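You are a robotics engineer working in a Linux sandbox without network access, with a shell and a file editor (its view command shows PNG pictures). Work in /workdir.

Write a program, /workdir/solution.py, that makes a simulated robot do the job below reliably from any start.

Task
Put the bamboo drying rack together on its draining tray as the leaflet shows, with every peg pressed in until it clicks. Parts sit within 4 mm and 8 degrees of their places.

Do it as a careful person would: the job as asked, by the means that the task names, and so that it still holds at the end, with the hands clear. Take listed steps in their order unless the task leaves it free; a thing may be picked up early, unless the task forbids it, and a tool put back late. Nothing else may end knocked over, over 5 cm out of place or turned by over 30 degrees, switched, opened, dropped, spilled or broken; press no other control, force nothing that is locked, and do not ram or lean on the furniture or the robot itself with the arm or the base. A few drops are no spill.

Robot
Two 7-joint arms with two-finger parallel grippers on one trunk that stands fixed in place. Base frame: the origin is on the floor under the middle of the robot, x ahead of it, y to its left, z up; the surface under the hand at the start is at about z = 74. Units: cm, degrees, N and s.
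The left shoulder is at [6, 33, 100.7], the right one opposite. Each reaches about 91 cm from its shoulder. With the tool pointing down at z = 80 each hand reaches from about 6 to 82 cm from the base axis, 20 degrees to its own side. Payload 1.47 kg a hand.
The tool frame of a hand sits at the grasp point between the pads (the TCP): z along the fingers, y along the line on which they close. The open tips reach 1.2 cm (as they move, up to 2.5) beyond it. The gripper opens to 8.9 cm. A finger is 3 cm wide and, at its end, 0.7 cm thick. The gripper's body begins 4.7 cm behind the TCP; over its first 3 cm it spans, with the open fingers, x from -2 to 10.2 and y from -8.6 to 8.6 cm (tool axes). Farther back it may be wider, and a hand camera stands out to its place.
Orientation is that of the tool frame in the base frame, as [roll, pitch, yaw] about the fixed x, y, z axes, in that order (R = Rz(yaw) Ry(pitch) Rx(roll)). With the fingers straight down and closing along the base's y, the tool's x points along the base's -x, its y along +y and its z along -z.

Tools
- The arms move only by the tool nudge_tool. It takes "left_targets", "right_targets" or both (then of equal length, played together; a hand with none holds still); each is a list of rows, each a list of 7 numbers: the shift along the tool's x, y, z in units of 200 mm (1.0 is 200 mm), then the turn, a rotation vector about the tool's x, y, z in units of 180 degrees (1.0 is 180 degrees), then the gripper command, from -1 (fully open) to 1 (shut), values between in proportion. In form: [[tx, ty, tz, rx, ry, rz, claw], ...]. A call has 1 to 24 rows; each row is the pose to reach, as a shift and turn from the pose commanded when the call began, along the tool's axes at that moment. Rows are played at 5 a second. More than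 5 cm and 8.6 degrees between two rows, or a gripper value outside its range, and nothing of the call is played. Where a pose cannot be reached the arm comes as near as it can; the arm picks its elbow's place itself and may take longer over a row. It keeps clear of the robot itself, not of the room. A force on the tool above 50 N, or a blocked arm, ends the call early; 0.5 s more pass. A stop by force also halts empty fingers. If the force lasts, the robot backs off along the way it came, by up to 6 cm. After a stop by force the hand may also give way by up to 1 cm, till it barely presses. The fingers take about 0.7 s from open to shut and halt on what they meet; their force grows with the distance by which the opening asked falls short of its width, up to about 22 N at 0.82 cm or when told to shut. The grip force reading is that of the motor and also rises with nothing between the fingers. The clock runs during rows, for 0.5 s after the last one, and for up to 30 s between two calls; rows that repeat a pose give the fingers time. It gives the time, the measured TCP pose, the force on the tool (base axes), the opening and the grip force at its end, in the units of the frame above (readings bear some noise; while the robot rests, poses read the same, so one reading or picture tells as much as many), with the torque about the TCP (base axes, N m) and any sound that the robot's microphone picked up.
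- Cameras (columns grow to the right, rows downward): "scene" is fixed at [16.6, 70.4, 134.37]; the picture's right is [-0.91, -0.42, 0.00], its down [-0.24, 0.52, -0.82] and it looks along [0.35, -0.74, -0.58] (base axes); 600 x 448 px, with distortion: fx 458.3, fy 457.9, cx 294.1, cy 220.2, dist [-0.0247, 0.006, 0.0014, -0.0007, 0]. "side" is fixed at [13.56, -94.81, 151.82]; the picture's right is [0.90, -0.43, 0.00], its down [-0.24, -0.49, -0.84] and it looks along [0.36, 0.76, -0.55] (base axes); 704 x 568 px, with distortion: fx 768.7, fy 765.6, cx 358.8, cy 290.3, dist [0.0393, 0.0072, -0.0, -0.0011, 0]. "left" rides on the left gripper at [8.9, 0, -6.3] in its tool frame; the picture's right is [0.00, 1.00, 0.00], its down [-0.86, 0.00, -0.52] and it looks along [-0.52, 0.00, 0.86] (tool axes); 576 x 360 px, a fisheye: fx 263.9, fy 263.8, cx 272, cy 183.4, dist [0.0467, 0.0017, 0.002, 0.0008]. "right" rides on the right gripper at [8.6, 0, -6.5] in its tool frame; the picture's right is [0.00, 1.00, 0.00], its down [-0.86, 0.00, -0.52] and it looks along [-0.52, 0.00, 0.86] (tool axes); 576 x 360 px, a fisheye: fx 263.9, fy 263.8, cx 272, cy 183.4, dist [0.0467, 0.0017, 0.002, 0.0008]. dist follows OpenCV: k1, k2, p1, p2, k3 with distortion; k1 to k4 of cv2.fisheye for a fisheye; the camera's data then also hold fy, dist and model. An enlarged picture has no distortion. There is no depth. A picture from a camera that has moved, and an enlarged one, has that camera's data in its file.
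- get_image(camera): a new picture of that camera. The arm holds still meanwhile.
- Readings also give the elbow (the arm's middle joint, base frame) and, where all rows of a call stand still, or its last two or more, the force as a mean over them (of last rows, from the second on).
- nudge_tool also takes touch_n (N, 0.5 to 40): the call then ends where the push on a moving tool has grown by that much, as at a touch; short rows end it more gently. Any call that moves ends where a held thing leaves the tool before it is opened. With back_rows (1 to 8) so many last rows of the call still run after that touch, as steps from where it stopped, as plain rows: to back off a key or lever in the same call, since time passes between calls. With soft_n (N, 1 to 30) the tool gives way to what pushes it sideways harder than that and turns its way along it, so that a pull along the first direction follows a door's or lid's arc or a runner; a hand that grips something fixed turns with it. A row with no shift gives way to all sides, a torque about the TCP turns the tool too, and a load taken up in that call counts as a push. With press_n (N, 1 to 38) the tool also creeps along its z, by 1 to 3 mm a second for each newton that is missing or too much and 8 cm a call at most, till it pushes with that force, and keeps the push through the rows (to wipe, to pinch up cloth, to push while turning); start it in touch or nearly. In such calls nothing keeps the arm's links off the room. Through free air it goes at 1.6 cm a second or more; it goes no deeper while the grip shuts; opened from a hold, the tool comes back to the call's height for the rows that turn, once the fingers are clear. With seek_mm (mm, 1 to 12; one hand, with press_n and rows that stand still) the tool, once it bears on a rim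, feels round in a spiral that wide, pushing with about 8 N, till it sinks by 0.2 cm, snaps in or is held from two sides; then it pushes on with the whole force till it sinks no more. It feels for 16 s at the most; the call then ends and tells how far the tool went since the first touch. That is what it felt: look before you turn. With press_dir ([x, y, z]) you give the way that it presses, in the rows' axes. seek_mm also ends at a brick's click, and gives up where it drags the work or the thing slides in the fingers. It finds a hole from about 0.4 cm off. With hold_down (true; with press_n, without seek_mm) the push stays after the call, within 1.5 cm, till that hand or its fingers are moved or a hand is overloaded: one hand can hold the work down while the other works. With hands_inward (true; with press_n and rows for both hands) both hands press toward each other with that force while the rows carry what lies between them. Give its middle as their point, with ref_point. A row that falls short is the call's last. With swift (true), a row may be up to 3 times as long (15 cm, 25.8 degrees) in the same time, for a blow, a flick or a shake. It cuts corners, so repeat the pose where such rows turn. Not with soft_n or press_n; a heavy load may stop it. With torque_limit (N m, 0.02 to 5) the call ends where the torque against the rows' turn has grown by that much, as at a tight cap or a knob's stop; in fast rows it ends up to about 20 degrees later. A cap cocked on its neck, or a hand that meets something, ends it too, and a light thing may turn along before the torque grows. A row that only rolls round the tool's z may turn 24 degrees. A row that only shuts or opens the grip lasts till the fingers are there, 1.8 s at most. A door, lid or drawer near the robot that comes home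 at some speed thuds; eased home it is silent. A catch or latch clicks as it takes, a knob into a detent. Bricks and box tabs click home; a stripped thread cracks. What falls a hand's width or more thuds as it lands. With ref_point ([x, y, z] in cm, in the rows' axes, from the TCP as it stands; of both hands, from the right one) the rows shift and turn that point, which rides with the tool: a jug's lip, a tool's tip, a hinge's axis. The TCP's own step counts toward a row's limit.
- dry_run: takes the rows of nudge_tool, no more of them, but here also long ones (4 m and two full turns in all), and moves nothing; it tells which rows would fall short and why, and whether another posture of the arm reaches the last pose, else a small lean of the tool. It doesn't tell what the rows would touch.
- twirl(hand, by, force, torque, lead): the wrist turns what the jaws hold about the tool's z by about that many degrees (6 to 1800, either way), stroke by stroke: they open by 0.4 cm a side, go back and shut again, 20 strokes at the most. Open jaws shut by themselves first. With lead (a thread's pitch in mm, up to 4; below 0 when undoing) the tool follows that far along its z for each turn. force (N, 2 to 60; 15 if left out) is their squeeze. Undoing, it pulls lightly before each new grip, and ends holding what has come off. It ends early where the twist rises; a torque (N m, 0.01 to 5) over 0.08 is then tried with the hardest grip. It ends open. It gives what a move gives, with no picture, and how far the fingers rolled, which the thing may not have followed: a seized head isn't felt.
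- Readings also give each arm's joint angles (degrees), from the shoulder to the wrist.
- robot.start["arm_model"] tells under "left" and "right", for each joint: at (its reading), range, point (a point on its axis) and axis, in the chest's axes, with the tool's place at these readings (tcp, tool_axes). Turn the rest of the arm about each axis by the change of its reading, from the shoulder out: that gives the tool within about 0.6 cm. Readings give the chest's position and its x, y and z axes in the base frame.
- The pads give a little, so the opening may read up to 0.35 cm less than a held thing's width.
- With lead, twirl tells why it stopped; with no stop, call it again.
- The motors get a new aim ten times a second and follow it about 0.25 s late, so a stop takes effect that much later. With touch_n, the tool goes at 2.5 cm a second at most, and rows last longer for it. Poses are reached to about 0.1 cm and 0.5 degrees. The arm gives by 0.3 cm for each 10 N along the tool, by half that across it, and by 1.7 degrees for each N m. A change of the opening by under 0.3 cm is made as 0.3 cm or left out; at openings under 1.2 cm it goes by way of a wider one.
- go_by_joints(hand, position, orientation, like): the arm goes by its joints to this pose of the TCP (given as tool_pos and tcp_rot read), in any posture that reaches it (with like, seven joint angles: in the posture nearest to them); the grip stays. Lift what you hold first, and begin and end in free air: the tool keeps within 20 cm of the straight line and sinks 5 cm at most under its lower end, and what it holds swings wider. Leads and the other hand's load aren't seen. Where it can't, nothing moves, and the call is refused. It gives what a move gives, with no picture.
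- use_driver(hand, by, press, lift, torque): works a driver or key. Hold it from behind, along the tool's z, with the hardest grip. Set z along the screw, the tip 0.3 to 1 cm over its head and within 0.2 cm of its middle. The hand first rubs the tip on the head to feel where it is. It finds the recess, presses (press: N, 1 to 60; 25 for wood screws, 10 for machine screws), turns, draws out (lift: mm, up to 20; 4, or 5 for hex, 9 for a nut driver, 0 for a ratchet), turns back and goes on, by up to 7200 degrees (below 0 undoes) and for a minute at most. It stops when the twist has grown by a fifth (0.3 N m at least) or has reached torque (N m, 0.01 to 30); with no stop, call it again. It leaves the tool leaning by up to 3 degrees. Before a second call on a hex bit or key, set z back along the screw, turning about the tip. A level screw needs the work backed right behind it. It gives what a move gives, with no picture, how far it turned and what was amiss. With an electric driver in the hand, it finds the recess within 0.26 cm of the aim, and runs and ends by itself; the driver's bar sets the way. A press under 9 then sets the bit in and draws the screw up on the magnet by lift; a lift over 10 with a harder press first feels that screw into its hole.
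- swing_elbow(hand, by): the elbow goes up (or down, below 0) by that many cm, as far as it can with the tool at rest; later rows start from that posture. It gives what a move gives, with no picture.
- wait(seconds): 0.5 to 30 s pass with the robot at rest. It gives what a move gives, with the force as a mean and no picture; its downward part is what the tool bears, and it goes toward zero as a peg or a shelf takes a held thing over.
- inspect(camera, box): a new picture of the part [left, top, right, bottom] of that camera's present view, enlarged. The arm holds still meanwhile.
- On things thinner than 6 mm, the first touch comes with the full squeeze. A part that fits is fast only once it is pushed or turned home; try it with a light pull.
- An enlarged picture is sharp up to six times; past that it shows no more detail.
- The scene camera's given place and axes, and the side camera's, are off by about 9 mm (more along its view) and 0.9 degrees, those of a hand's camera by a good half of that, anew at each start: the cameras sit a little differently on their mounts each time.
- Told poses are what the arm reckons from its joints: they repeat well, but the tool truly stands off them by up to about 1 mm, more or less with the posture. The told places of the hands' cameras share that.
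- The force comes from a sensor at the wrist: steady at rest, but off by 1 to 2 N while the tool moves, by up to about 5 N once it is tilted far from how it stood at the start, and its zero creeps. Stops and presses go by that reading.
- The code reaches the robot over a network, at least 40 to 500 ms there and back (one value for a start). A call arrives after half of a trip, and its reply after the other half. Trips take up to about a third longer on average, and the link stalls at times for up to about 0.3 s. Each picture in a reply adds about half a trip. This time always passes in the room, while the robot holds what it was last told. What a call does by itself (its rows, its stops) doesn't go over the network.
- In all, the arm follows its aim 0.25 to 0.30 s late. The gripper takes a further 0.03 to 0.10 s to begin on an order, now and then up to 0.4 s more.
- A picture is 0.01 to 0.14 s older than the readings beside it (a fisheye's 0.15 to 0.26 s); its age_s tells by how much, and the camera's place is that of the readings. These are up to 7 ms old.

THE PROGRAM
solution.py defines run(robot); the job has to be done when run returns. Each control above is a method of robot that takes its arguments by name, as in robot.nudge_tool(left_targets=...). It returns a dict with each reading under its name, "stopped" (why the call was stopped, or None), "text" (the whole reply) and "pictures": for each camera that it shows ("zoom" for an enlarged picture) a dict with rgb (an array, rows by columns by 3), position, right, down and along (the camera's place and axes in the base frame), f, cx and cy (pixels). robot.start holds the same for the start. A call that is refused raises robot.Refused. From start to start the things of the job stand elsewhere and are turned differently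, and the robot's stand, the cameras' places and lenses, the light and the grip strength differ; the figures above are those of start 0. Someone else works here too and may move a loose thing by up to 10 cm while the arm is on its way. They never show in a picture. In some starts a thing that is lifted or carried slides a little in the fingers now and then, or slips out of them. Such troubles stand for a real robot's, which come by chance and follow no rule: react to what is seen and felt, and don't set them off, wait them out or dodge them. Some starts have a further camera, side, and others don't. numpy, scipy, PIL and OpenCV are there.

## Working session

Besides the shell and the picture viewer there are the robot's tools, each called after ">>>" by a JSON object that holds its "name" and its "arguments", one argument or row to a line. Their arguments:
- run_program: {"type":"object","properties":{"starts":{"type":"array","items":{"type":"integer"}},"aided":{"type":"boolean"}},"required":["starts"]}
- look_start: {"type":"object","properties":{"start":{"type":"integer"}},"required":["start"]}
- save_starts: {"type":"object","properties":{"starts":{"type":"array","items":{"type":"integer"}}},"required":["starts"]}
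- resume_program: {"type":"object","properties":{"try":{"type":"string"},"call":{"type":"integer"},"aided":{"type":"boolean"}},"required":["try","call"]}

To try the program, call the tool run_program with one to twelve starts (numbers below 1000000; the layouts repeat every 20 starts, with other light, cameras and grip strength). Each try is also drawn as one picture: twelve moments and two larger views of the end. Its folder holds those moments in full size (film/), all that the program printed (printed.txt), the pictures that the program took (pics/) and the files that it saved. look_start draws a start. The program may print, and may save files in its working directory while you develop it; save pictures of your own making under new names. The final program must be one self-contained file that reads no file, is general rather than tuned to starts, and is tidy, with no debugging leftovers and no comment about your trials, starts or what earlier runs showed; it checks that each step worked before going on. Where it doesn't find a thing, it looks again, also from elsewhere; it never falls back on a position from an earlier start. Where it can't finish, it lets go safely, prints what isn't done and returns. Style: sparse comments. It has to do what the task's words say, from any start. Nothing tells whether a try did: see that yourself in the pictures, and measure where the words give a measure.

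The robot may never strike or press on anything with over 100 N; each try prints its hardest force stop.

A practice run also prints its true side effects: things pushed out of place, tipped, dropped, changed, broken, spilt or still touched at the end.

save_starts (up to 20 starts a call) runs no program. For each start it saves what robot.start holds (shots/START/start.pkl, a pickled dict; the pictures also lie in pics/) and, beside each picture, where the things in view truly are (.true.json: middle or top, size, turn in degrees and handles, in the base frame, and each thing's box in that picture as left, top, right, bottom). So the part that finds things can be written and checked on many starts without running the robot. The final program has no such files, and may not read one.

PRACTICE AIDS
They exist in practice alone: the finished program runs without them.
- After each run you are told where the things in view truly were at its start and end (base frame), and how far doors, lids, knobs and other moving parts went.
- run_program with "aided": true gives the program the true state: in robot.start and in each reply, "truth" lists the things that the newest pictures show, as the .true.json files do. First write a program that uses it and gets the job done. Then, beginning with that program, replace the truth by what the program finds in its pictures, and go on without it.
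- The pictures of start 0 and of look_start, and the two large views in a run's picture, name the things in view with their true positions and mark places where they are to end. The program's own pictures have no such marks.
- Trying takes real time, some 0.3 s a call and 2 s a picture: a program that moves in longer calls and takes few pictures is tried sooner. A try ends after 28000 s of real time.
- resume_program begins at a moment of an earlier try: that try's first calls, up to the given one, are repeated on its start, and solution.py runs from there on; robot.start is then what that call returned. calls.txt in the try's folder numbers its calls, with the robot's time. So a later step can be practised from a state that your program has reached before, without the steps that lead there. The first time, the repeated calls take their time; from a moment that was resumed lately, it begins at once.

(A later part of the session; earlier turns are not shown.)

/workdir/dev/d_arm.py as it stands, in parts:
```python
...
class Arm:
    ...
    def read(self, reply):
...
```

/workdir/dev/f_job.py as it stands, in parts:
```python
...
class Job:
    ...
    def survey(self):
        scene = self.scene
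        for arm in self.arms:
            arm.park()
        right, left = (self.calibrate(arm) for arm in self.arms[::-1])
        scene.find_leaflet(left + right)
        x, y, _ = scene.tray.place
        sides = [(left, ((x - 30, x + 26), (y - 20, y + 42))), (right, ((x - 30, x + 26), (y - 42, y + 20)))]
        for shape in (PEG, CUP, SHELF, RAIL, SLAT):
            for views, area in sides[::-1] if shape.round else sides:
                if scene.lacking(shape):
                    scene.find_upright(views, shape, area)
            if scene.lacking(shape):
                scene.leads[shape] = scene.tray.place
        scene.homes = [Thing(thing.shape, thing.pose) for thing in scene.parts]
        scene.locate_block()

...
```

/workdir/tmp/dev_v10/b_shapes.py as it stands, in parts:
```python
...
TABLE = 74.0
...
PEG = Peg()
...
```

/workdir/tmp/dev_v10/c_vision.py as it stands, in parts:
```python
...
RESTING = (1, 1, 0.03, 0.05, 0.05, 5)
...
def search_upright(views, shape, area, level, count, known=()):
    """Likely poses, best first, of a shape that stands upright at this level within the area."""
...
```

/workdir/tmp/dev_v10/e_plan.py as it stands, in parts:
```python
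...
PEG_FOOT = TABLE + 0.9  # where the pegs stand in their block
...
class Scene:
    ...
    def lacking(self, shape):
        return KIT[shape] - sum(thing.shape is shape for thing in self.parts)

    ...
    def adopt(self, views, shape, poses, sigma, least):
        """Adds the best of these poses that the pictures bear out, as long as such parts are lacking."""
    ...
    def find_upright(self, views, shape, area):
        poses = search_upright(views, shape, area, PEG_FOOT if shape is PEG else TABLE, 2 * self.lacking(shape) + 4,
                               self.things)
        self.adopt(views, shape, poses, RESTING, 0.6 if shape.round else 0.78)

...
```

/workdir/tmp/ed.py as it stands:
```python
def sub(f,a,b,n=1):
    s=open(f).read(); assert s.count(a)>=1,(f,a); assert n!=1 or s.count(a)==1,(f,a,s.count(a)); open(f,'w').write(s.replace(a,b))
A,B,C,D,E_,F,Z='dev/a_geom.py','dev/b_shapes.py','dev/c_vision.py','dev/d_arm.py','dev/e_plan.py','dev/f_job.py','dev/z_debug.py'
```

```bash
cd /workdir; grep -n "def \|^class " dev/e_plan.py; sed -n '/^class Scene/,/^# ----/p' dev/e_plan.py | head -330
```

```text
5:def distance_to(points, pose, boxes):
18:def lowest(pose, boxes):
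22:def skins(things, but=None):
27:def overlap(a, b):
32:def clearance(points, tool, opening):
37:def backed_off(tool, by):
41:def face_turn(shape, face):
46:class Grasp:
49:    def __init__(self, tool, face, width, cost=0.0):
58:def grasps_of(shape, face):
82:def spins(pose, step=12):
86:def rolled(poses, axis, step, count):
92:def pick_poses(thing, face):
101:def place_poses(shape, goal):
108:def strain(arm, tools):
120:class Hold:
123:    def __init__(self, arm, grasp, pose, opening, cost):
127:    def tool(self):
131:def best_hold(arm, grasp, poses, points, limit=60, spreads=((1.5, 0), (0.8, 0.7))):
155:def plan_pick(arms, thing, goals, things, limit):
177:def plan_poke(arms, spots, points):
187:def long_axis(thing):
191:def is_pushed(thing, by):
196:def plan_drag(arms, thing, by, things):
212:def rooms_round(points, thing, by):
221:def ways_clear(thing, things, homes):
242:def ways_aside(block, thing, things):
256:def plan_handover(giver, taker, face, goals, things, spot):
302:class Slot:
305:    def __init__(self, name, shape, pose, depth, bearers=()):
311:def leaflet_slots():
322:def levelled(pose, like):
329:def laid_flat(shape, pose):
342:def turnabouts(thing):
352:def best_of(trials):
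356:class Scene:
359:    def __init__(self):
367:    def note(self, *args):
371:    def things(self):
375:    def seated(self):
379:    def loose(self):
382:    def next_slot(self):
388:    def lacking(self, shape):
391:    def lose(self, thing):
396:    def trial(self, views, thing, pose, sigma, axes=np.eye(3), reaches=NARROW):
403:    def slid(self, views, thing, spans, axes=np.eye(3), origin=None):
410:    def right_way_up(self, views, thing, share):
417:    def plausible(self, thing):
426:    def adopt(self, views, shape, poses, sigma, least):
444:    def find_upright(self, views, shape, area):
449:    def find_fallen(self, views, shape, area):
458:    def find_tray(self, views, area):
472:    def find_leaflet(self, views):
479:    def locate_block(self):
488:    def anchor(self):
494:    def track_rack(self, views):
519:    def track(self, views, thing):
537:    def track_block(self, views):
545:    def track_load(self, view, arm):
562:    def held_amiss(self, view, bar):
569:    def goal(self, slot, view=None):
580:    def seat(self, slot, thing):
584:    def verify(self, views, slot, thing):
class Scene:
    """What is known about the things on the table."""

    def __init__(self):
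        self.tray = None
        self.obstacles = {}
        self.parts = []
        self.homes = []  # shapes and poses of the parts as they were first found
        self.leads = {}  # by shape: where a part went missing
        self.slots = leaflet_slots()

    def note(self, *args):
        pass

    @property
    def things(self):
        return [self.tray, *self.obstacles.values(), *self.parts]

    @property
    def seated(self):
        return [slot.thing for slot in self.slots if slot.thing]

    @property
    def loose(self):
        return [thing for thing in self.parts if thing.offset is None and thing not in self.seated]

    def next_slot(self):
        """The first empty slot that has its bearers, with nothing built over it, and is not given up."""
        covered = [bearer for slot in self.slots if slot.thing for bearer in slot.bearers]
        ready = (slot for slot in self.slots if not slot.thing and slot not in covered and slot.tries < 9)
        return next((slot for slot in ready if all(bearer.thing for bearer in slot.bearers)), None)

    def lacking(self, shape):
        return KIT[shape] - sum(thing.shape is shape for thing in self.parts)

    def lose(self, thing):
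        self.note('lose', thing.shape.name, thing.place)
        self.parts.remove(thing)
        self.leads[thing.shape] = thing.place

    def trial(self, views, thing, pose, sigma, axes=np.eye(3), reaches=NARROW):
        """Fits the thing from this pose on: the pictures' support for it, and the pose."""
        trial, others = Thing(thing.shape, pose), [t for t in self.things if t is not thing]
        fit(views, [trial], others, sigma, axes, reaches)
        share, count = support(views, trial, others)
        return share * min(1, count / 25), trial.pose

    def slid(self, views, thing, spans, axes=np.eye(3), origin=None):
        trial = Thing(thing.shape, thing.pose)
        slide_in(views, trial, [t for t in self.things if t is not thing], spans, axes, origin)
        return trial.pose

    # -------- finding

    def right_way_up(self, views, thing, share):
        """Turns the thing about if the pictures bear that out better."""
        best, pose = best_of(self.trial(views, thing, pose, RESTING) for pose in turnabouts(thing))
        self.note('turnabout', thing.shape.name, share, best)
        if best > share + 0.03:
            thing.pose = laid_flat(thing.shape, pose)

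    def plausible(self, thing):
        """Whether the thing rests on something, before the leaflet, and takes no other part's room."""
        leaflet, boxes = self.obstacles[LEAFLET], thing.shape.boxes
        foot = lowest(thing.pose, boxes)
        rests = foot < PEG_FOOT + 0.3 or distance_to(skins(self.things, leaflet), thing.pose, boxes) < 0.8
        across, _, before = apply(inv(leaflet.pose), thing.place)
        hidden_away = foot < TABLE - 0.7 or (before < 0 and abs(across) < LEAFLET.size[0] / 2)
        return rests and not hidden_away and not any(overlap(thing, other) for other in self.parts)

    def adopt(self, views, shape, poses, sigma, least):
        """Adds the best of these poses that the pictures bear out, as long as such parts are lacking."""
        trials = [Thing(shape, pose) for pose in poses]
        while self.lacking(shape):
            shares = {}
            for trial in trials:
                share, pose = self.trial(views, trial, trial.pose, sigma)
                trial.pose = levelled(pose, trial.pose) if sigma is RESTING else laid_flat(shape, pose)
                if share > least and self.plausible(trial):
                    shares[trial] = share
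            if not shares:
                return
            best = max(shares, key=shares.get)
            self.right_way_up(views, best, shares[best])
            self.parts.append(best)
            trials.remove(best)
            self.note('found', shape.name, best.pose, shares[best])

    def find_upright(self, views, shape, area):
        poses = search_upright(views, shape, area, PEG_FOOT if shape is PEG else TABLE, 2 * self.lacking(shape) + 4,
                               self.things)
        self.adopt(views, shape, poses, RESTING, 0.6 if shape.round else 0.78)

    def find_fallen(self, views, shape, area):
        in_place = [self.goal(slot) for slot in self.slots if slot.shape is shape and not slot.thing]
        poses = search_fallen(views, shape, area, 10, self.things)
        if not shape.round:  # a bar's long edges are easily taken for each other
            spans = [(0.6, 0.3), (0.8, 0.2), (0.8, 0.2), (15, 5), NONE, NONE]
            fitted = [self.trial(views, Thing(shape, pose), pose, LOOSE) for pose in poses]
            poses += [self.slid(views, Thing(shape, pose), spans, pose[:3, :3]) for share, pose in fitted if share > 0.35]
        self.adopt(views, shape, in_place + poses, LOOSE, 0.68)

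    def find_tray(self, views, area):
        """Looks for the tray, with whatever sits in it; tells whether it was found."""
        for pose in search_upright(views, TRAY, area, TABLE, 3):
            tray = Thing(TRAY, flat(*pose[:3, 3], yaw_of(pose) % 180 - 180))
            rack = [tray] + [Thing(slot.shape, tray.pose @ slot.pose) for slot in self.slots if slot.thing]
            fit(views, rack, sigma=(1, 1, 1, 2, 2, 5), reaches=(8, 6, 4, 3, 2))
            share, count = support(views, tray, rack)
            self.note('tray', tray.pose, share, count)
            if share > 0.75 and count > 80:
                self.tray = Thing(TRAY, flat(*tray.place[:2], TABLE, yaw_of(tray.pose)))
                self.anchor()
                return True
        return False

    def find_leaflet(self, views):
        x, y, _ = self.tray.place
        leaflet = Thing(LEAFLET, flat(x + 21, y + 3, TABLE + 0.55, -90) @ frame(rotvec=(60, 0, 0)))
        slide_in(views, leaflet, [], [(9, 0.6), (18, 2), NONE, NONE, NONE, (16, 2)], margin=0.7)
        fit(views, [leaflet], reaches=(8, 6, 4, 3, 2))
        self.obstacles[LEAFLET] = leaflet

    def locate_block(self):
        """The block lies under the pegs, in two rows of four."""
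        spots = np.array([t.place[:2] for t in self.loose if t.shape is PEG and t.pose[2, 2] > 0.95])
        if len(spots) == KIT[PEG]:
            along = np.linalg.svd(spots - spots.mean(0))[2][0]
            self.obstacles[BLOCK] = Thing(BLOCK, flat(*spots.mean(0), TABLE + 0.9, heading_of(along)))

    # -------- following

    def anchor(self):
        self.tray.pose = flat(*self.tray.place[:2], TABLE, yaw_of(self.tray.pose))
        for slot in self.slots:
            if slot.thing:
                slot.thing.pose = self.tray.pose @ slot.pose

    def track_rack(self, views):
        """Fits the tray and all that sits in it as one; tells whether it is still there."""
        self.anchor()
        rack, before = [self.tray, *self.seated], self.tray.pose
        if sum(support(views, thing, self.things)[1] for thing in rack) < 80:
            return TRAY not in self.leads
        errors = [(view.slack, SLACK, [view]) for view in views]
        for x, y in ((0, 0), (1, 1), (1, -1), (-1, 1), (-1, -1)):
            self.tray.pose = shifted(before, (0.3 * x, 0.3 * y, 0))
            self.anchor()
            fit(views, rack, self.things, (0.2, 0.2, 0.01, 0.02, 0.02, 0.3), reaches=(8, 5, 3, 2, 1.5), errors=errors)
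            shares, counts = np.array([support(views, thing, self.things) for thing in rack]).T
            self.note('observe', Thing(TRAY, before), self.tray, shares @ counts / max(counts.sum(), 1), int(counts.sum()), views[-1].slack[2, 3].round(2))
            found = shares @ counts > 0.57 * counts.sum()
            # A glance from the side tells that the rack is there, but not well where.
            if found and min(np.linalg.norm((view.tool - before)[:2, 3]) for view in views) < 15:
                return True
            for view in views:
                view.slack[:] = np.eye(4)
            if found:
                break
        self.tray.pose = before
        self.anchor()
        return found

    def track(self, views, thing):
        """Fits a loose part; gives the pictures' support for it, or None if they don't show enough of it."""
        if support(views, thing, self.things)[1] < 25:
            return None
        sigma = (0.3, 0.3, 0.03, 0.05, 0.05, 1.5)
        share, pose = self.trial(views, thing, thing.pose, sigma)
        if share < 0.75:
            spans = [(1.2, 0.15), (1.2, 0.15), NONE, NONE, NONE, (4, 1)]
            other, second = self.trial(views, thing, self.slid(views, thing, spans), sigma)
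            if other > share + 0.1:
                share, pose = other, second
        self.note('observe', thing, Thing(thing.shape, pose), share, support(views, thing, self.things)[1])
        if share < (0.35 if thing.shape.round else 0.55):
            self.lose(thing)
        else:
            thing.pose = levelled(pose, thing.pose)
        return share

    def track_block(self, views):
        """Fits the peg block by its empty holes."""
        if block := self.obstacles.get(BLOCK):
            spans = [(3.9, 0.3), (3.9, 0.3), NONE, NONE, NONE, (9, 3)]
            share, pose = self.trial(views, block, self.slid(views, block, spans), RESTING)
            self.note('observe', block, Thing(BLOCK, pose), share, 0)
            block.share, block.pose = (share, levelled(pose, block.pose)) if share > 0.8 else (None, block.pose)

    def track_load(self, view, arm):
        """Finds how the part lies in the fingers; gives the picture's support for that."""
        thing = arm.load
        reaches = NARROW if thing.shape.round else WIDE
        share, pose = self.trial([view], thing, thing.pose, GRIPPED, arm.pose[:3, :3], reaches)
        self.note('held', thing, Thing(thing.shape, pose), share, arm.pose[:3, :3])
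        if share < 0.9 and thing.shape is not PEG:  # a peg is seen too nearly end on
            spans, sigma = CUP_SLIDE if thing.shape is CUP else BAR_SLIDE
            axes = thing.pose[:3, :3]
            starts = thing.pose, self.slid([view], thing, spans, axes, apply(arm.pose, UP))
            other, second = best_of(self.trial([view], thing, start, sigma, axes, reaches) for start in starts)
            self.note('held', thing, Thing(thing.shape, second), other, axes, 'loose')
            if other > max(0.6, share + 0.15):
                share, pose = other, second
        thing.pose, thing.offset = pose, inv(arm.pose) @ pose
        return share

    def held_amiss(self, view, bar):
        """Whether the picture shows the bar elsewhere in the fingers than where they were aimed."""
        axes = bar.pose[:3, :3]
        share, pose = self.trial([view], bar, self.slid([view], bar, [(10, 0.2)] + [NONE] * 5, axes), GRIPPED, axes)
        self.note('amiss', bar.share, share, gap(pose, bar.pose)[0])
        return bar.share < 0.5 or (share > bar.share + 0.15 and gap(pose, bar.pose)[0] > 1.5)

    def goal(self, slot, view=None):
        """Where the slot's part is to go; a hole is taken from its bearer as this view shows it."""
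        pose = self.tray.pose @ slot.pose
        if view and slot.shape.round:
            bearer = slot.bearers[0].thing
            share, seen = self.trial([view], bearer, bearer.pose, (0.1, 0.1, 0.01, 0.02, 0.02, 0.4))
            self.note('observe', bearer, Thing(bearer.shape, seen), share, 0)
            if share > 0.6:
                pose = seen @ inv(bearer.pose) @ pose
        return flat(*pose[:2, 3], TABLE + slot.pose[2, 3], yaw_of(pose))

    def seat(self, slot, thing):
        slot.thing = thing
        self.anchor()

    def verify(self, views, slot, thing):
        """Puts the part down as seated in the slot if the pictures show that; else it stays loose."""
        place = thing.pose = self.tray.pose @ slot.pose
        axes, sigma = place[:3, :3], (0.2, 0.2, 0.3, 0.3, 1, 0.5)
        share, pose = self.trial(views, thing, place, sigma, axes)
        if share < 0.85:
            spans = [(0.6, 0.2), (0.6, 0.2), (1.4, 0.2), NONE, NONE if thing.shape.round else (7, 1), NONE]
            other, second = self.trial(views, thing, self.slid(views, thing, spans, axes), sigma, axes)
            if other > share + 0.08:
                share, pose = other, second
        bearings = np.array([(-1, 0, 0), (1, 0, 0)]) * 0.35 * thing.shape.size
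        off = apply(pose, bearings) - apply(place, bearings)
        self.note('verify', slot.name, share, off.ravel())
        if share < (0.35 if thing.shape.round else 0.55):
            self.lose(thing)
        elif off[:, 2].max() > 0.25 or np.abs(off[:, :2]).max() > 0.4:
            thing.pose = pose
        else:
            self.seat(slot, thing)
```

```bash
cd /workdir; cat dev/d_arm.py; for r in runs/033*818* runs/035*1018*; do echo == $r; head -30 $r/log.txt | cut -c1-200; done; cat tmp/t74.py
```

```text
# ---------------------------------------------------------------- moving

OPEN = 8.87
ROW_LIMITS = 4.95, 8.55


class Arm:
    def __init__(self, robot, side):
        self.robot, self.side = robot, side
        self.sign = 1 if side == "left" else -1
        start = robot.start
        model = start["arm_model"][side]
        points = np.array(model["point"])
        self.shoulder = points[1] @ np.array(start["chest axes"]) + start["chest position"]
        self.span = np.linalg.norm(points[3] - points[1]) + np.linalg.norm(points[4] - points[3])
        wrist = (points[5] - model["tcp"]) @ np.array(model["tool_axes"]).T
        self.wrist_back, self.wrist_aside = -wrist[2], np.hypot(*wrist[:2])
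        self.camera = Camera()
        self.load = None
        self.clicked = False
        self.read(start)
        self.aim, self.settled, self.opening = self.pose, 1, OPEN
        self.idle_force = self.force
        self.mount = inv(self.pose) @ camera_pose(start["pictures"][side])

    def read(self, reply):
        self.pose = frame(reply[self.side + "_tool_pos"])
        self.pose[:3, :3] = Rotation.from_euler("xyz", reply[self.side + "_tcp_rot"], degrees=True).as_matrix()
        self.joints = np.array(reply[self.side + "_joint angles"])
        self.width = reply[self.side + "_width"]
        self.force = np.array(reply[self.side + "_ft_force"])
        self.listen(reply)
        if self.load:
            self.load.pose = self.pose @ self.load.offset

    @property
    def push(self):
        return self.force - self.idle_force

    def listen(self, reply):
        self.clicked |= any(word in str(reply.get("heard")) for word in ("snap", "click"))

    def reach(self, tool):
        """How much of the arm's stretch is left at this pose, and about how far its last joint is turned."""
        x, y, z = apply(inv(tool), self.shoulder)
        spare = self.span - np.hypot(np.hypot(x, y) - self.wrist_aside, z + self.wrist_back)
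        return spare, np.degrees(np.arctan2(-y, -x))

    def path(self, start, goal, twist, last_twist, stride):
        """Straight steps to the goal, rolling the way round that takes the wrist from one twist to the other."""
        lean = swing(start[:3, 2], goal[:3, 2])
        leant = swung(start, goal[:3, 2], goal[:3, 3])
        roll = rotvec_of(inv(leant) @ goal)[2]
        wanted = twist + wrap(self.reach(leant)[1] - twist) - last_twist
        roll += 360 * round((wanted - roll) / 360)
        shift = goal[:3, 3] - start[:3, 3]
        n = int(np.ceil(max(1, np.linalg.norm(shift) / stride, np.hypot(np.linalg.norm(lean), roll) / 8)))
        steps = []
        for t in np.arange(1, n + 1) / n:
            steps.append(frame(rotvec=lean * t) @ start @ frame(rotvec=(0, 0, roll * t)))
            steps[-1][:3, 3] = start[:3, 3] + shift * t
        return steps

    def route(self, goals, stride):
        twist = self.reach(self.aim)[1]
        twist += 360 * round((self.sign * self.joints[6] - twist) / 360)
        steps = [self.aim]
        for goal in goals:
            there = self.reach(goal)[1]
            if abs(wrap(there - twist)) < 10:  # no whole turn for a wrist that stays as it is
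                there = twist + wrap(there - twist)
            steps += self.path(steps[-1], goal, twist, there, stride)
            twist = there
        return steps[1:]

    def play(self, steps, **options):
        """Plays the poses as rows; tells whether nothing stopped them."""
        for part in np.array_split(steps, np.ceil(len(steps) / 24)):
            if np.any(np.array(gap(self.aim, part[0])) > ROW_LIMITS):  # the rows before fell short
                return False
            changes = inv(self.aim) @ part
            rows = [[*d[:3, 3] / 20, *rotvec_of(d) / 180, 1 - 2 * self.opening / OPEN] for d in changes]
            try:
                reply = self.robot.nudge_tool(**{self.side + "_targets": np.array(rows).tolist()}, **options)
            except self.robot.Refused as refusal:
                raise Trouble(refusal) from refusal
            self.read(reply)
            self.aim = part[-1]
            if reply["stopped"] or "press_n" in options or "as far as the arm can" in reply["text"]:
                self.aim, self.settled = self.pose, 0
            if reply["stopped"]:
                return False
        return True

    def move(self, *goals, stride=4.0):
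        """Goes through the goals in free air; tells whether it got there."""
        if not self.play(self.route(goals, stride) + [goals[-1]]):
            return False
        # Rows count from the commanded pose, which after a stop is known only through the readings.
        miss = inv(self.aim) @ self.pose
        distance, angle = gap(self.pose, goals[-1])
        self.settled = self.settled + 1 if distance < 0.15 and angle < 0.6 else 1
        self.aim = self.aim @ frame(miss[:3, 3] / self.settled, rotvec_of(miss) / self.settled)
        return distance < 0.6 and angle < 2.5

    def feel(self, *goals, force, stride):
        """Goes slowly through the goals; tells whether a touch of that force ended the move."""
        return not self.play(self.route(goals, stride) + [goals[-1]], touch_n=force)

    def feel_round(self):
        """Feels round for a hole on whose rim the load stands."""
        self.play([self.aim] * 4, press_n=8, seek_mm=5, press_dir=(-self.aim[2, :3]).tolist())

    def wipe(self, by):
        """Shifts the hand slowly while it presses lightly down."""
        steps = [self.aim] * 4 + self.route([shifted(self.aim, by)], 0.3)
        self.play(steps, press_n=5, press_dir=(-self.aim[2, :3]).tolist())

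    def grip(self, opening):
        self.opening = opening
        self.play([self.aim] * 2)

    def look(self):
        reply = self.robot.get_image(camera=self.side)
        self.listen(reply)
        return View(reply["pictures"][self.side], self.camera, self.pose, self.width)

    def looking(self, eye, target, heading):
        """The tool pose that puts the camera at `eye`, looking at the target."""
        camera = flat(0, 0, 0, heading) @ DOWN_TOOL @ self.mount
        return swung(camera, np.subtract(target, eye), eye) @ inv(self.mount)

    def park(self):
        """Takes the hand out of the way and brings the elbow back up if it has wandered."""
        home = flat(38, 42 * self.sign, TABLE + 32, 90 * self.sign) @ DOWN_TOOL
        arrived = self.move(raised(self.aim, max(0, TABLE + 24 - self.aim[2, 3])), home)
        if abs(self.joints[2]) > 35 or not arrived:
            x, y, _ = home[:3, 3] - self.shoulder
            like = [-self.sign * np.degrees(np.arctan2(y, x)), -25, 0, 125, 0, 80, self.sign * self.reach(home)[1]]
            orientation = Rotation.from_matrix(home[:3, :3]).as_euler("xyz", degrees=True)
            with contextlib.suppress(self.robot.Refused):
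                self.read(self.robot.go_by_joints(hand=self.side, position=home[:3, 3].tolist(),
                                                  orientation=orientation.tolist(), like=np.array(like).tolist()))
                self.aim, self.settled = self.pose, 0
== runs/033_start818
  #1 t3 l 14r  p[37.99, 41.96, 106.03] F[0.1, -0.1, 0.2] w8.89 g0 J[16.0, -32.0, -24.0, 128.0, -13.0, 82.0, -93.0] 
  #2 t7 r 14r  p[38.0, -42.05, 106.01] F[-0.1, 0.5, 0.1] w8.89 g0 J[46.0, -44.0, -43.0, 127.0, -28.0, 89.0, -77.0] 
  #3 t9 r 0r {'hand': 'right'} p[37.97, -41.99, 105.95] F[0.2, 0.5, 0.4] w8.89 g0 J[-14.0, -29.0, -1.0, 128.0, -1.0, 80.0, -105.0] 
  #4 t12 r 11r  p[52.55, -14.53, 100.25] F[-0.2, 0.5, 0.5] w8.89 g0 J[6.0, 12.0, 8.0, 97.0, 18.0, 81.0, -152.0] 
  #5 look 0 miss [0.0, -0.0, 0.0]
   tray [69.86, -8.57, 73.99, 0.23, -0.15, -89.45] 1.0 137
  #6 t15 r 11r  p[65.43, -18.79, 99.87] F[0.5, -0.2, 0.3] w8.89 g0 J[11.0, 24.0, -2.0, 82.0, 13.0, 71.0, -80.0] 
  #7 look 1 miss [-0.01, -0.0, 0.0]
  #8 t18 r 11r  p[66.75, -19.47, 96.49] F[-0.5, 0.0, 0.8] w8.89 g0 J[23.0, 14.0, -12.0, 109.0, 10.0, 33.0, -9.0] 
  #9 look 2 miss [-0.03, 0.04, -0.0]
  #10 t21 r 13r  p[63.69, -29.15, 99.21] F[-0.1, 0.3, 0.2] w8.89 g0 J[28.0, 14.0, -26.0, 99.0, 5.0, 59.0, 81.0] 
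  #11 look 3 miss [0.01, 0.01, 0.04]
  #12 t27 r 24r  p[38.0, -42.06, 106.06] F[-0.4, 0.5, 0.5] w8.89 g0 J[35.0, -38.0, -36.0, 127.0, -22.0, 85.0, -84.0] 
  #13 t29 r 0r {'hand': 'right'} p[38.01, -41.98, 105.95] F[-0.3, 0.9, 0.6] w8.89 g0 J[-14.0, -29.0, -1.0, 129.0, -1.0, 80.0, -105.0] 
  #14 t32 l 11r  p[52.39, 14.36, 100.23] F[0.3, -0.9, -0.3] w8.89 g0 J[34.0, 13.0, -24.0, 97.0, 24.0, 83.0, -157.0] 
  #15 look 4 miss [0.0, -0.02, -0.02]
   tray [70.54, -7.66, 74.59, -1.53, 3.18, -93.0] 0.77 117
  #16 t35 l 11r  p[66.31, 2.12, 99.86] F[-0.4, -0.4, -0.3] w8.89 g0 J[41.0, 41.0, -30.0, 59.0, 31.0, 79.0, -73.0] 
  #17 look 5 miss [0.01, 0.01, 0.01]
  #18 t38 l 11r  p[67.25, 2.38, 96.53] F[-0.9, -0.5, -0.2] w8.89 g0 J[67.0, 36.0, -51.0, 90.0, 35.0, 44.0, -7.0] 
  #19 look 6 miss [0.0, -0.02, 0.02]
  #20 t42 l 13r  p[63.69, 11.94, 99.15] F[-0.4, 0.1, 0.2] w8.89 g0 J[72.0, 42.0, -72.0, 86.0, 39.0, 72.0, 78.0] 
  #21 look 7 miss [-0.03, -0.01, 0.03]
   turnabout peg 0.96 0
   found peg [65.07, -30.36, 79.15, 0.0, 0.0, 0.0] 0.96
   turnabout peg 0.92 0
   found peg [56.29, -30.33, 79.15, 0.0, 0.0, 0.0] 0.92
   turnabout peg 0.91 0
   found peg [56.26, -34.82, 79.15, 0.0, 0.0, 0.0] 0.91
   turnabout peg 0.88 0
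== runs/035_start1018
  #1 t4 l 14r  p[38.01, 41.96, 106.01] F[0.1, -0.2, -0.1] w8.88 g0 J[17.0, -32.0, -25.0, 128.0, -13.0, 82.0, -92.0] 
  #2 t7 r 14r  p[37.95, -42.02, 105.95] F[-0.1, 0.0, 0.0] w8.88 g0 J[46.0, -44.0, -42.0, 127.0, -28.0, 89.0, -77.0] 
  #3 t10 r 0r {'hand': 'right'} p[38.0, -42.06, 106.03] F[-0.1, -0.2, 0.0] w8.88 g0 J[-14.0, -29.0, -1.0, 128.0, -1.0, 80.0, -105.0] 
  #4 t13 r 11r  p[52.43, -14.36, 100.24] F[0.1, -0.3, -0.4] w8.88 g0 J[6.0, 12.0, 8.0, 97.0, 18.0, 81.0, -152.0] 
  #5 look 0 miss [0.0, 0.0, 0.0]
   tray [70.22, -9.22, 74.27, 0.43, -0.08, -89.88] 0.99 136
  #6 t17 r 11r  p[65.79, -19.58, 99.83] F[0.0, -0.1, -0.3] w8.88 g0 J[10.0, 24.0, -2.0, 82.0, 13.0, 70.0, -81.0] 
  #7 look 1 miss [-0.01, -0.05, -0.01]
  #8 t21 r 11r  p[66.83, -19.8, 96.54] F[-0.2, -0.2, -0.2] w8.88 g0 J[23.0, 14.0, -12.0, 108.0, 10.0, 34.0, -9.0] 
  #9 look 2 miss [-0.01, -0.01, 0.03]
  #10 t25 r 13r  p[63.62, -29.28, 99.1] F[-0.1, -0.1, -0.1] w8.88 g0 J[28.0, 14.0, -26.0, 100.0, 5.0, 58.0, 81.0] 
  #11 look 3 miss [0.02, -0.01, -0.03]
  #12 t32 r 24r  p[37.92, -41.93, 105.95] F[0.1, 0.2, 0.0] w8.88 g0 J[35.0, -39.0, -37.0, 128.0, -22.0, 85.0, -83.0] 
  #13 t34 r 0r {'hand': 'right'} p[38.01, -41.99, 106.02] F[0.1, 0.0, 0.3] w8.88 g0 J[-14.0, -29.0, -1.0, 128.0, -1.0, 80.0, -105.0] 
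  #14 t37 l 11r  p[52.43, 14.43, 100.1] F[0.3, -0.3, 0.0] w8.88 g0 J[35.0, 13.0, -25.0, 97.0, 24.0, 83.0, -157.0] 
  #15 look 4 miss [-0.01, -0.04, -0.06]
   tray [69.84, -7.57, 74.14, -1.76, 3.95, -93.31] 0.78 117
  #16 t40 l 11r  p[65.59, 2.06, 99.73] F[0.0, 0.1, 0.0] w8.88 g0 J[43.0, 40.0, -31.0, 63.0, 30.0, 78.0, -73.0] 
  #17 look 5 miss [-0.05, -0.03, -0.06]
  #18 t44 l 11r  p[66.96, 2.42, 96.44] F[0.0, 0.1, 0.0] w8.88 g0 J[68.0, 36.0, -52.0, 90.0, 35.0, 44.0, -7.0] 
  #19 look 6 miss [-0.02, 0.0, 0.0]
  #20 t48 l 13r  p[63.65, 11.85, 99.06] F[0.0, -0.1, 0.0] w8.88 g0 J[72.0, 42.0, -72.0, 86.0, 39.0, 72.0, 78.0] 
  #21 look 7 miss [-0.01, -0.04, -0.03]
   turnabout peg 0.97 0
   found peg [64.98, -30.32, 79.15, 0.0, 0.0, 0.0] 0.97
   turnabout peg 0.99 0
   found peg [64.97, -34.77, 79.15, 0.0, 0.0, 0.0] 0.99
   turnabout peg 0.96 0
   found peg [60.6, -30.32, 79.15, 0.0, 0.0, -0.0] 0.96
   turnabout peg 0.95 0
import pickle,cv2,numpy as np,sys
sys.path.insert(0,'.')
from solution import *
SH={s.name:s for s in (TRAY,RAIL,SLAT,SHELF,PEG,CUP,LEAFLET,BLOCK)}
def load(run):
    L=pickle.load(open(f'runs/{run}/looks.pkl','rb'))
    for l in L: l['pic']['rgb']=cv2.imdecode(l['pic']['rgb'],1)
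    return L
def view(l,err=None):
    cam=Camera(); cam.error=l['error'] if err is None else err; cam.gains=l['gains']
    return View(l['pic'],cam,l['tool'],l['width'])
def draw(v,t,others):
    im=cv2.resize(np.ascontiguousarray(v.lens['rgb'][...,::-1]),None,fx=2,fy=2)
    p,n,c,o,w=match_edges(v,t,others,2)
    sl=np.maximum(1.2, 0.07 * v.lens["f"] / np.linalg.norm(p - v.eye, axis=1))
    for uv,ok,ch in zip(v.project(p),np.minimum(2*w,1)*(np.abs(o)<sl),c):
        cv2.circle(im,tuple(np.round(uv*2+0.5).astype(int)),2 if ch==YELLOW else 1,(0,255,0) if ok>0.5 else (0,0,255),-1)
    return im
```

```bash
cd /workdir; export OMP_NUM_THREADS=1; cp -r dev tmp/dev_v11; python - <<'EOF'
exec(open('tmp/ed.py').read())
sub(E_, '''    def find_upright(self, views, shape, area):
        poses = search_upright(views, shape, area, PEG_FOOT if shape is PEG else TABLE, 2 * self.lacking(shape) + 4,
                               self.things)
        self.adopt(views, shape, poses, RESTING, 0.6 if shape.round else 0.78)
''','''    def find_upright(self, views, shape, area, least=0.78):
        poses = search_upright(views, shape, area, PEG_FOOT if shape is PEG else TABLE, 2 * self.lacking(shape) + 4,
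                               self.things)
        self.adopt(views, shape, poses, RESTING, 0.6 if shape.round else least)
''')
sub(F, '''            for views, area in sides[::-1] if shape.round else sides:
                if scene.lacking(shape):
                    scene.find_upright(views, shape, area)
''','''            for least, (views, area) in itertools.product((0.78, 0.68), sides[::-1] if shape.round else sides):
                if scene.lacking(shape):
                    scene.find_upright(views, shape, area, least)
''')
EOF
./build.sh dev/z_debug.py; python -c "import solution"; ls runs | tail -30; cat build.sh
```

```text
034_start908
034_start911
034_start912
034_start914
034_start915
034_start916
034_start917
034_start919
035_start1001
035_start1002
035_start1004
035_start1007
035_start1009
035_start1010
035_start1013
035_start1018
035_start900
035_start906
036_start2100
036_start2103
036_start2105
036_start2106
036_start2108
036_start2111
036_start2112
036_start2114
036_start2115
036_start2116
036_start2117
036_start2119
#!/bin/bash
cd /workdir
if [ $# -gt 0 ]; then cat dev/[a-f]_*.py $@ > solution.py
else cat dev/[a-f]_*.py | python -c "
import sys,re
s=sys.stdin.read()
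s=s.replace('    def note(self, *args):\n        pass\n\n','')
s=re.sub(r'(?m)^ *(self\.|scene\.|self\.scene\.)note\(.*\n','',s)
sys.stdout.write(s)" > solution.py; fi
python -c "import solution"
```

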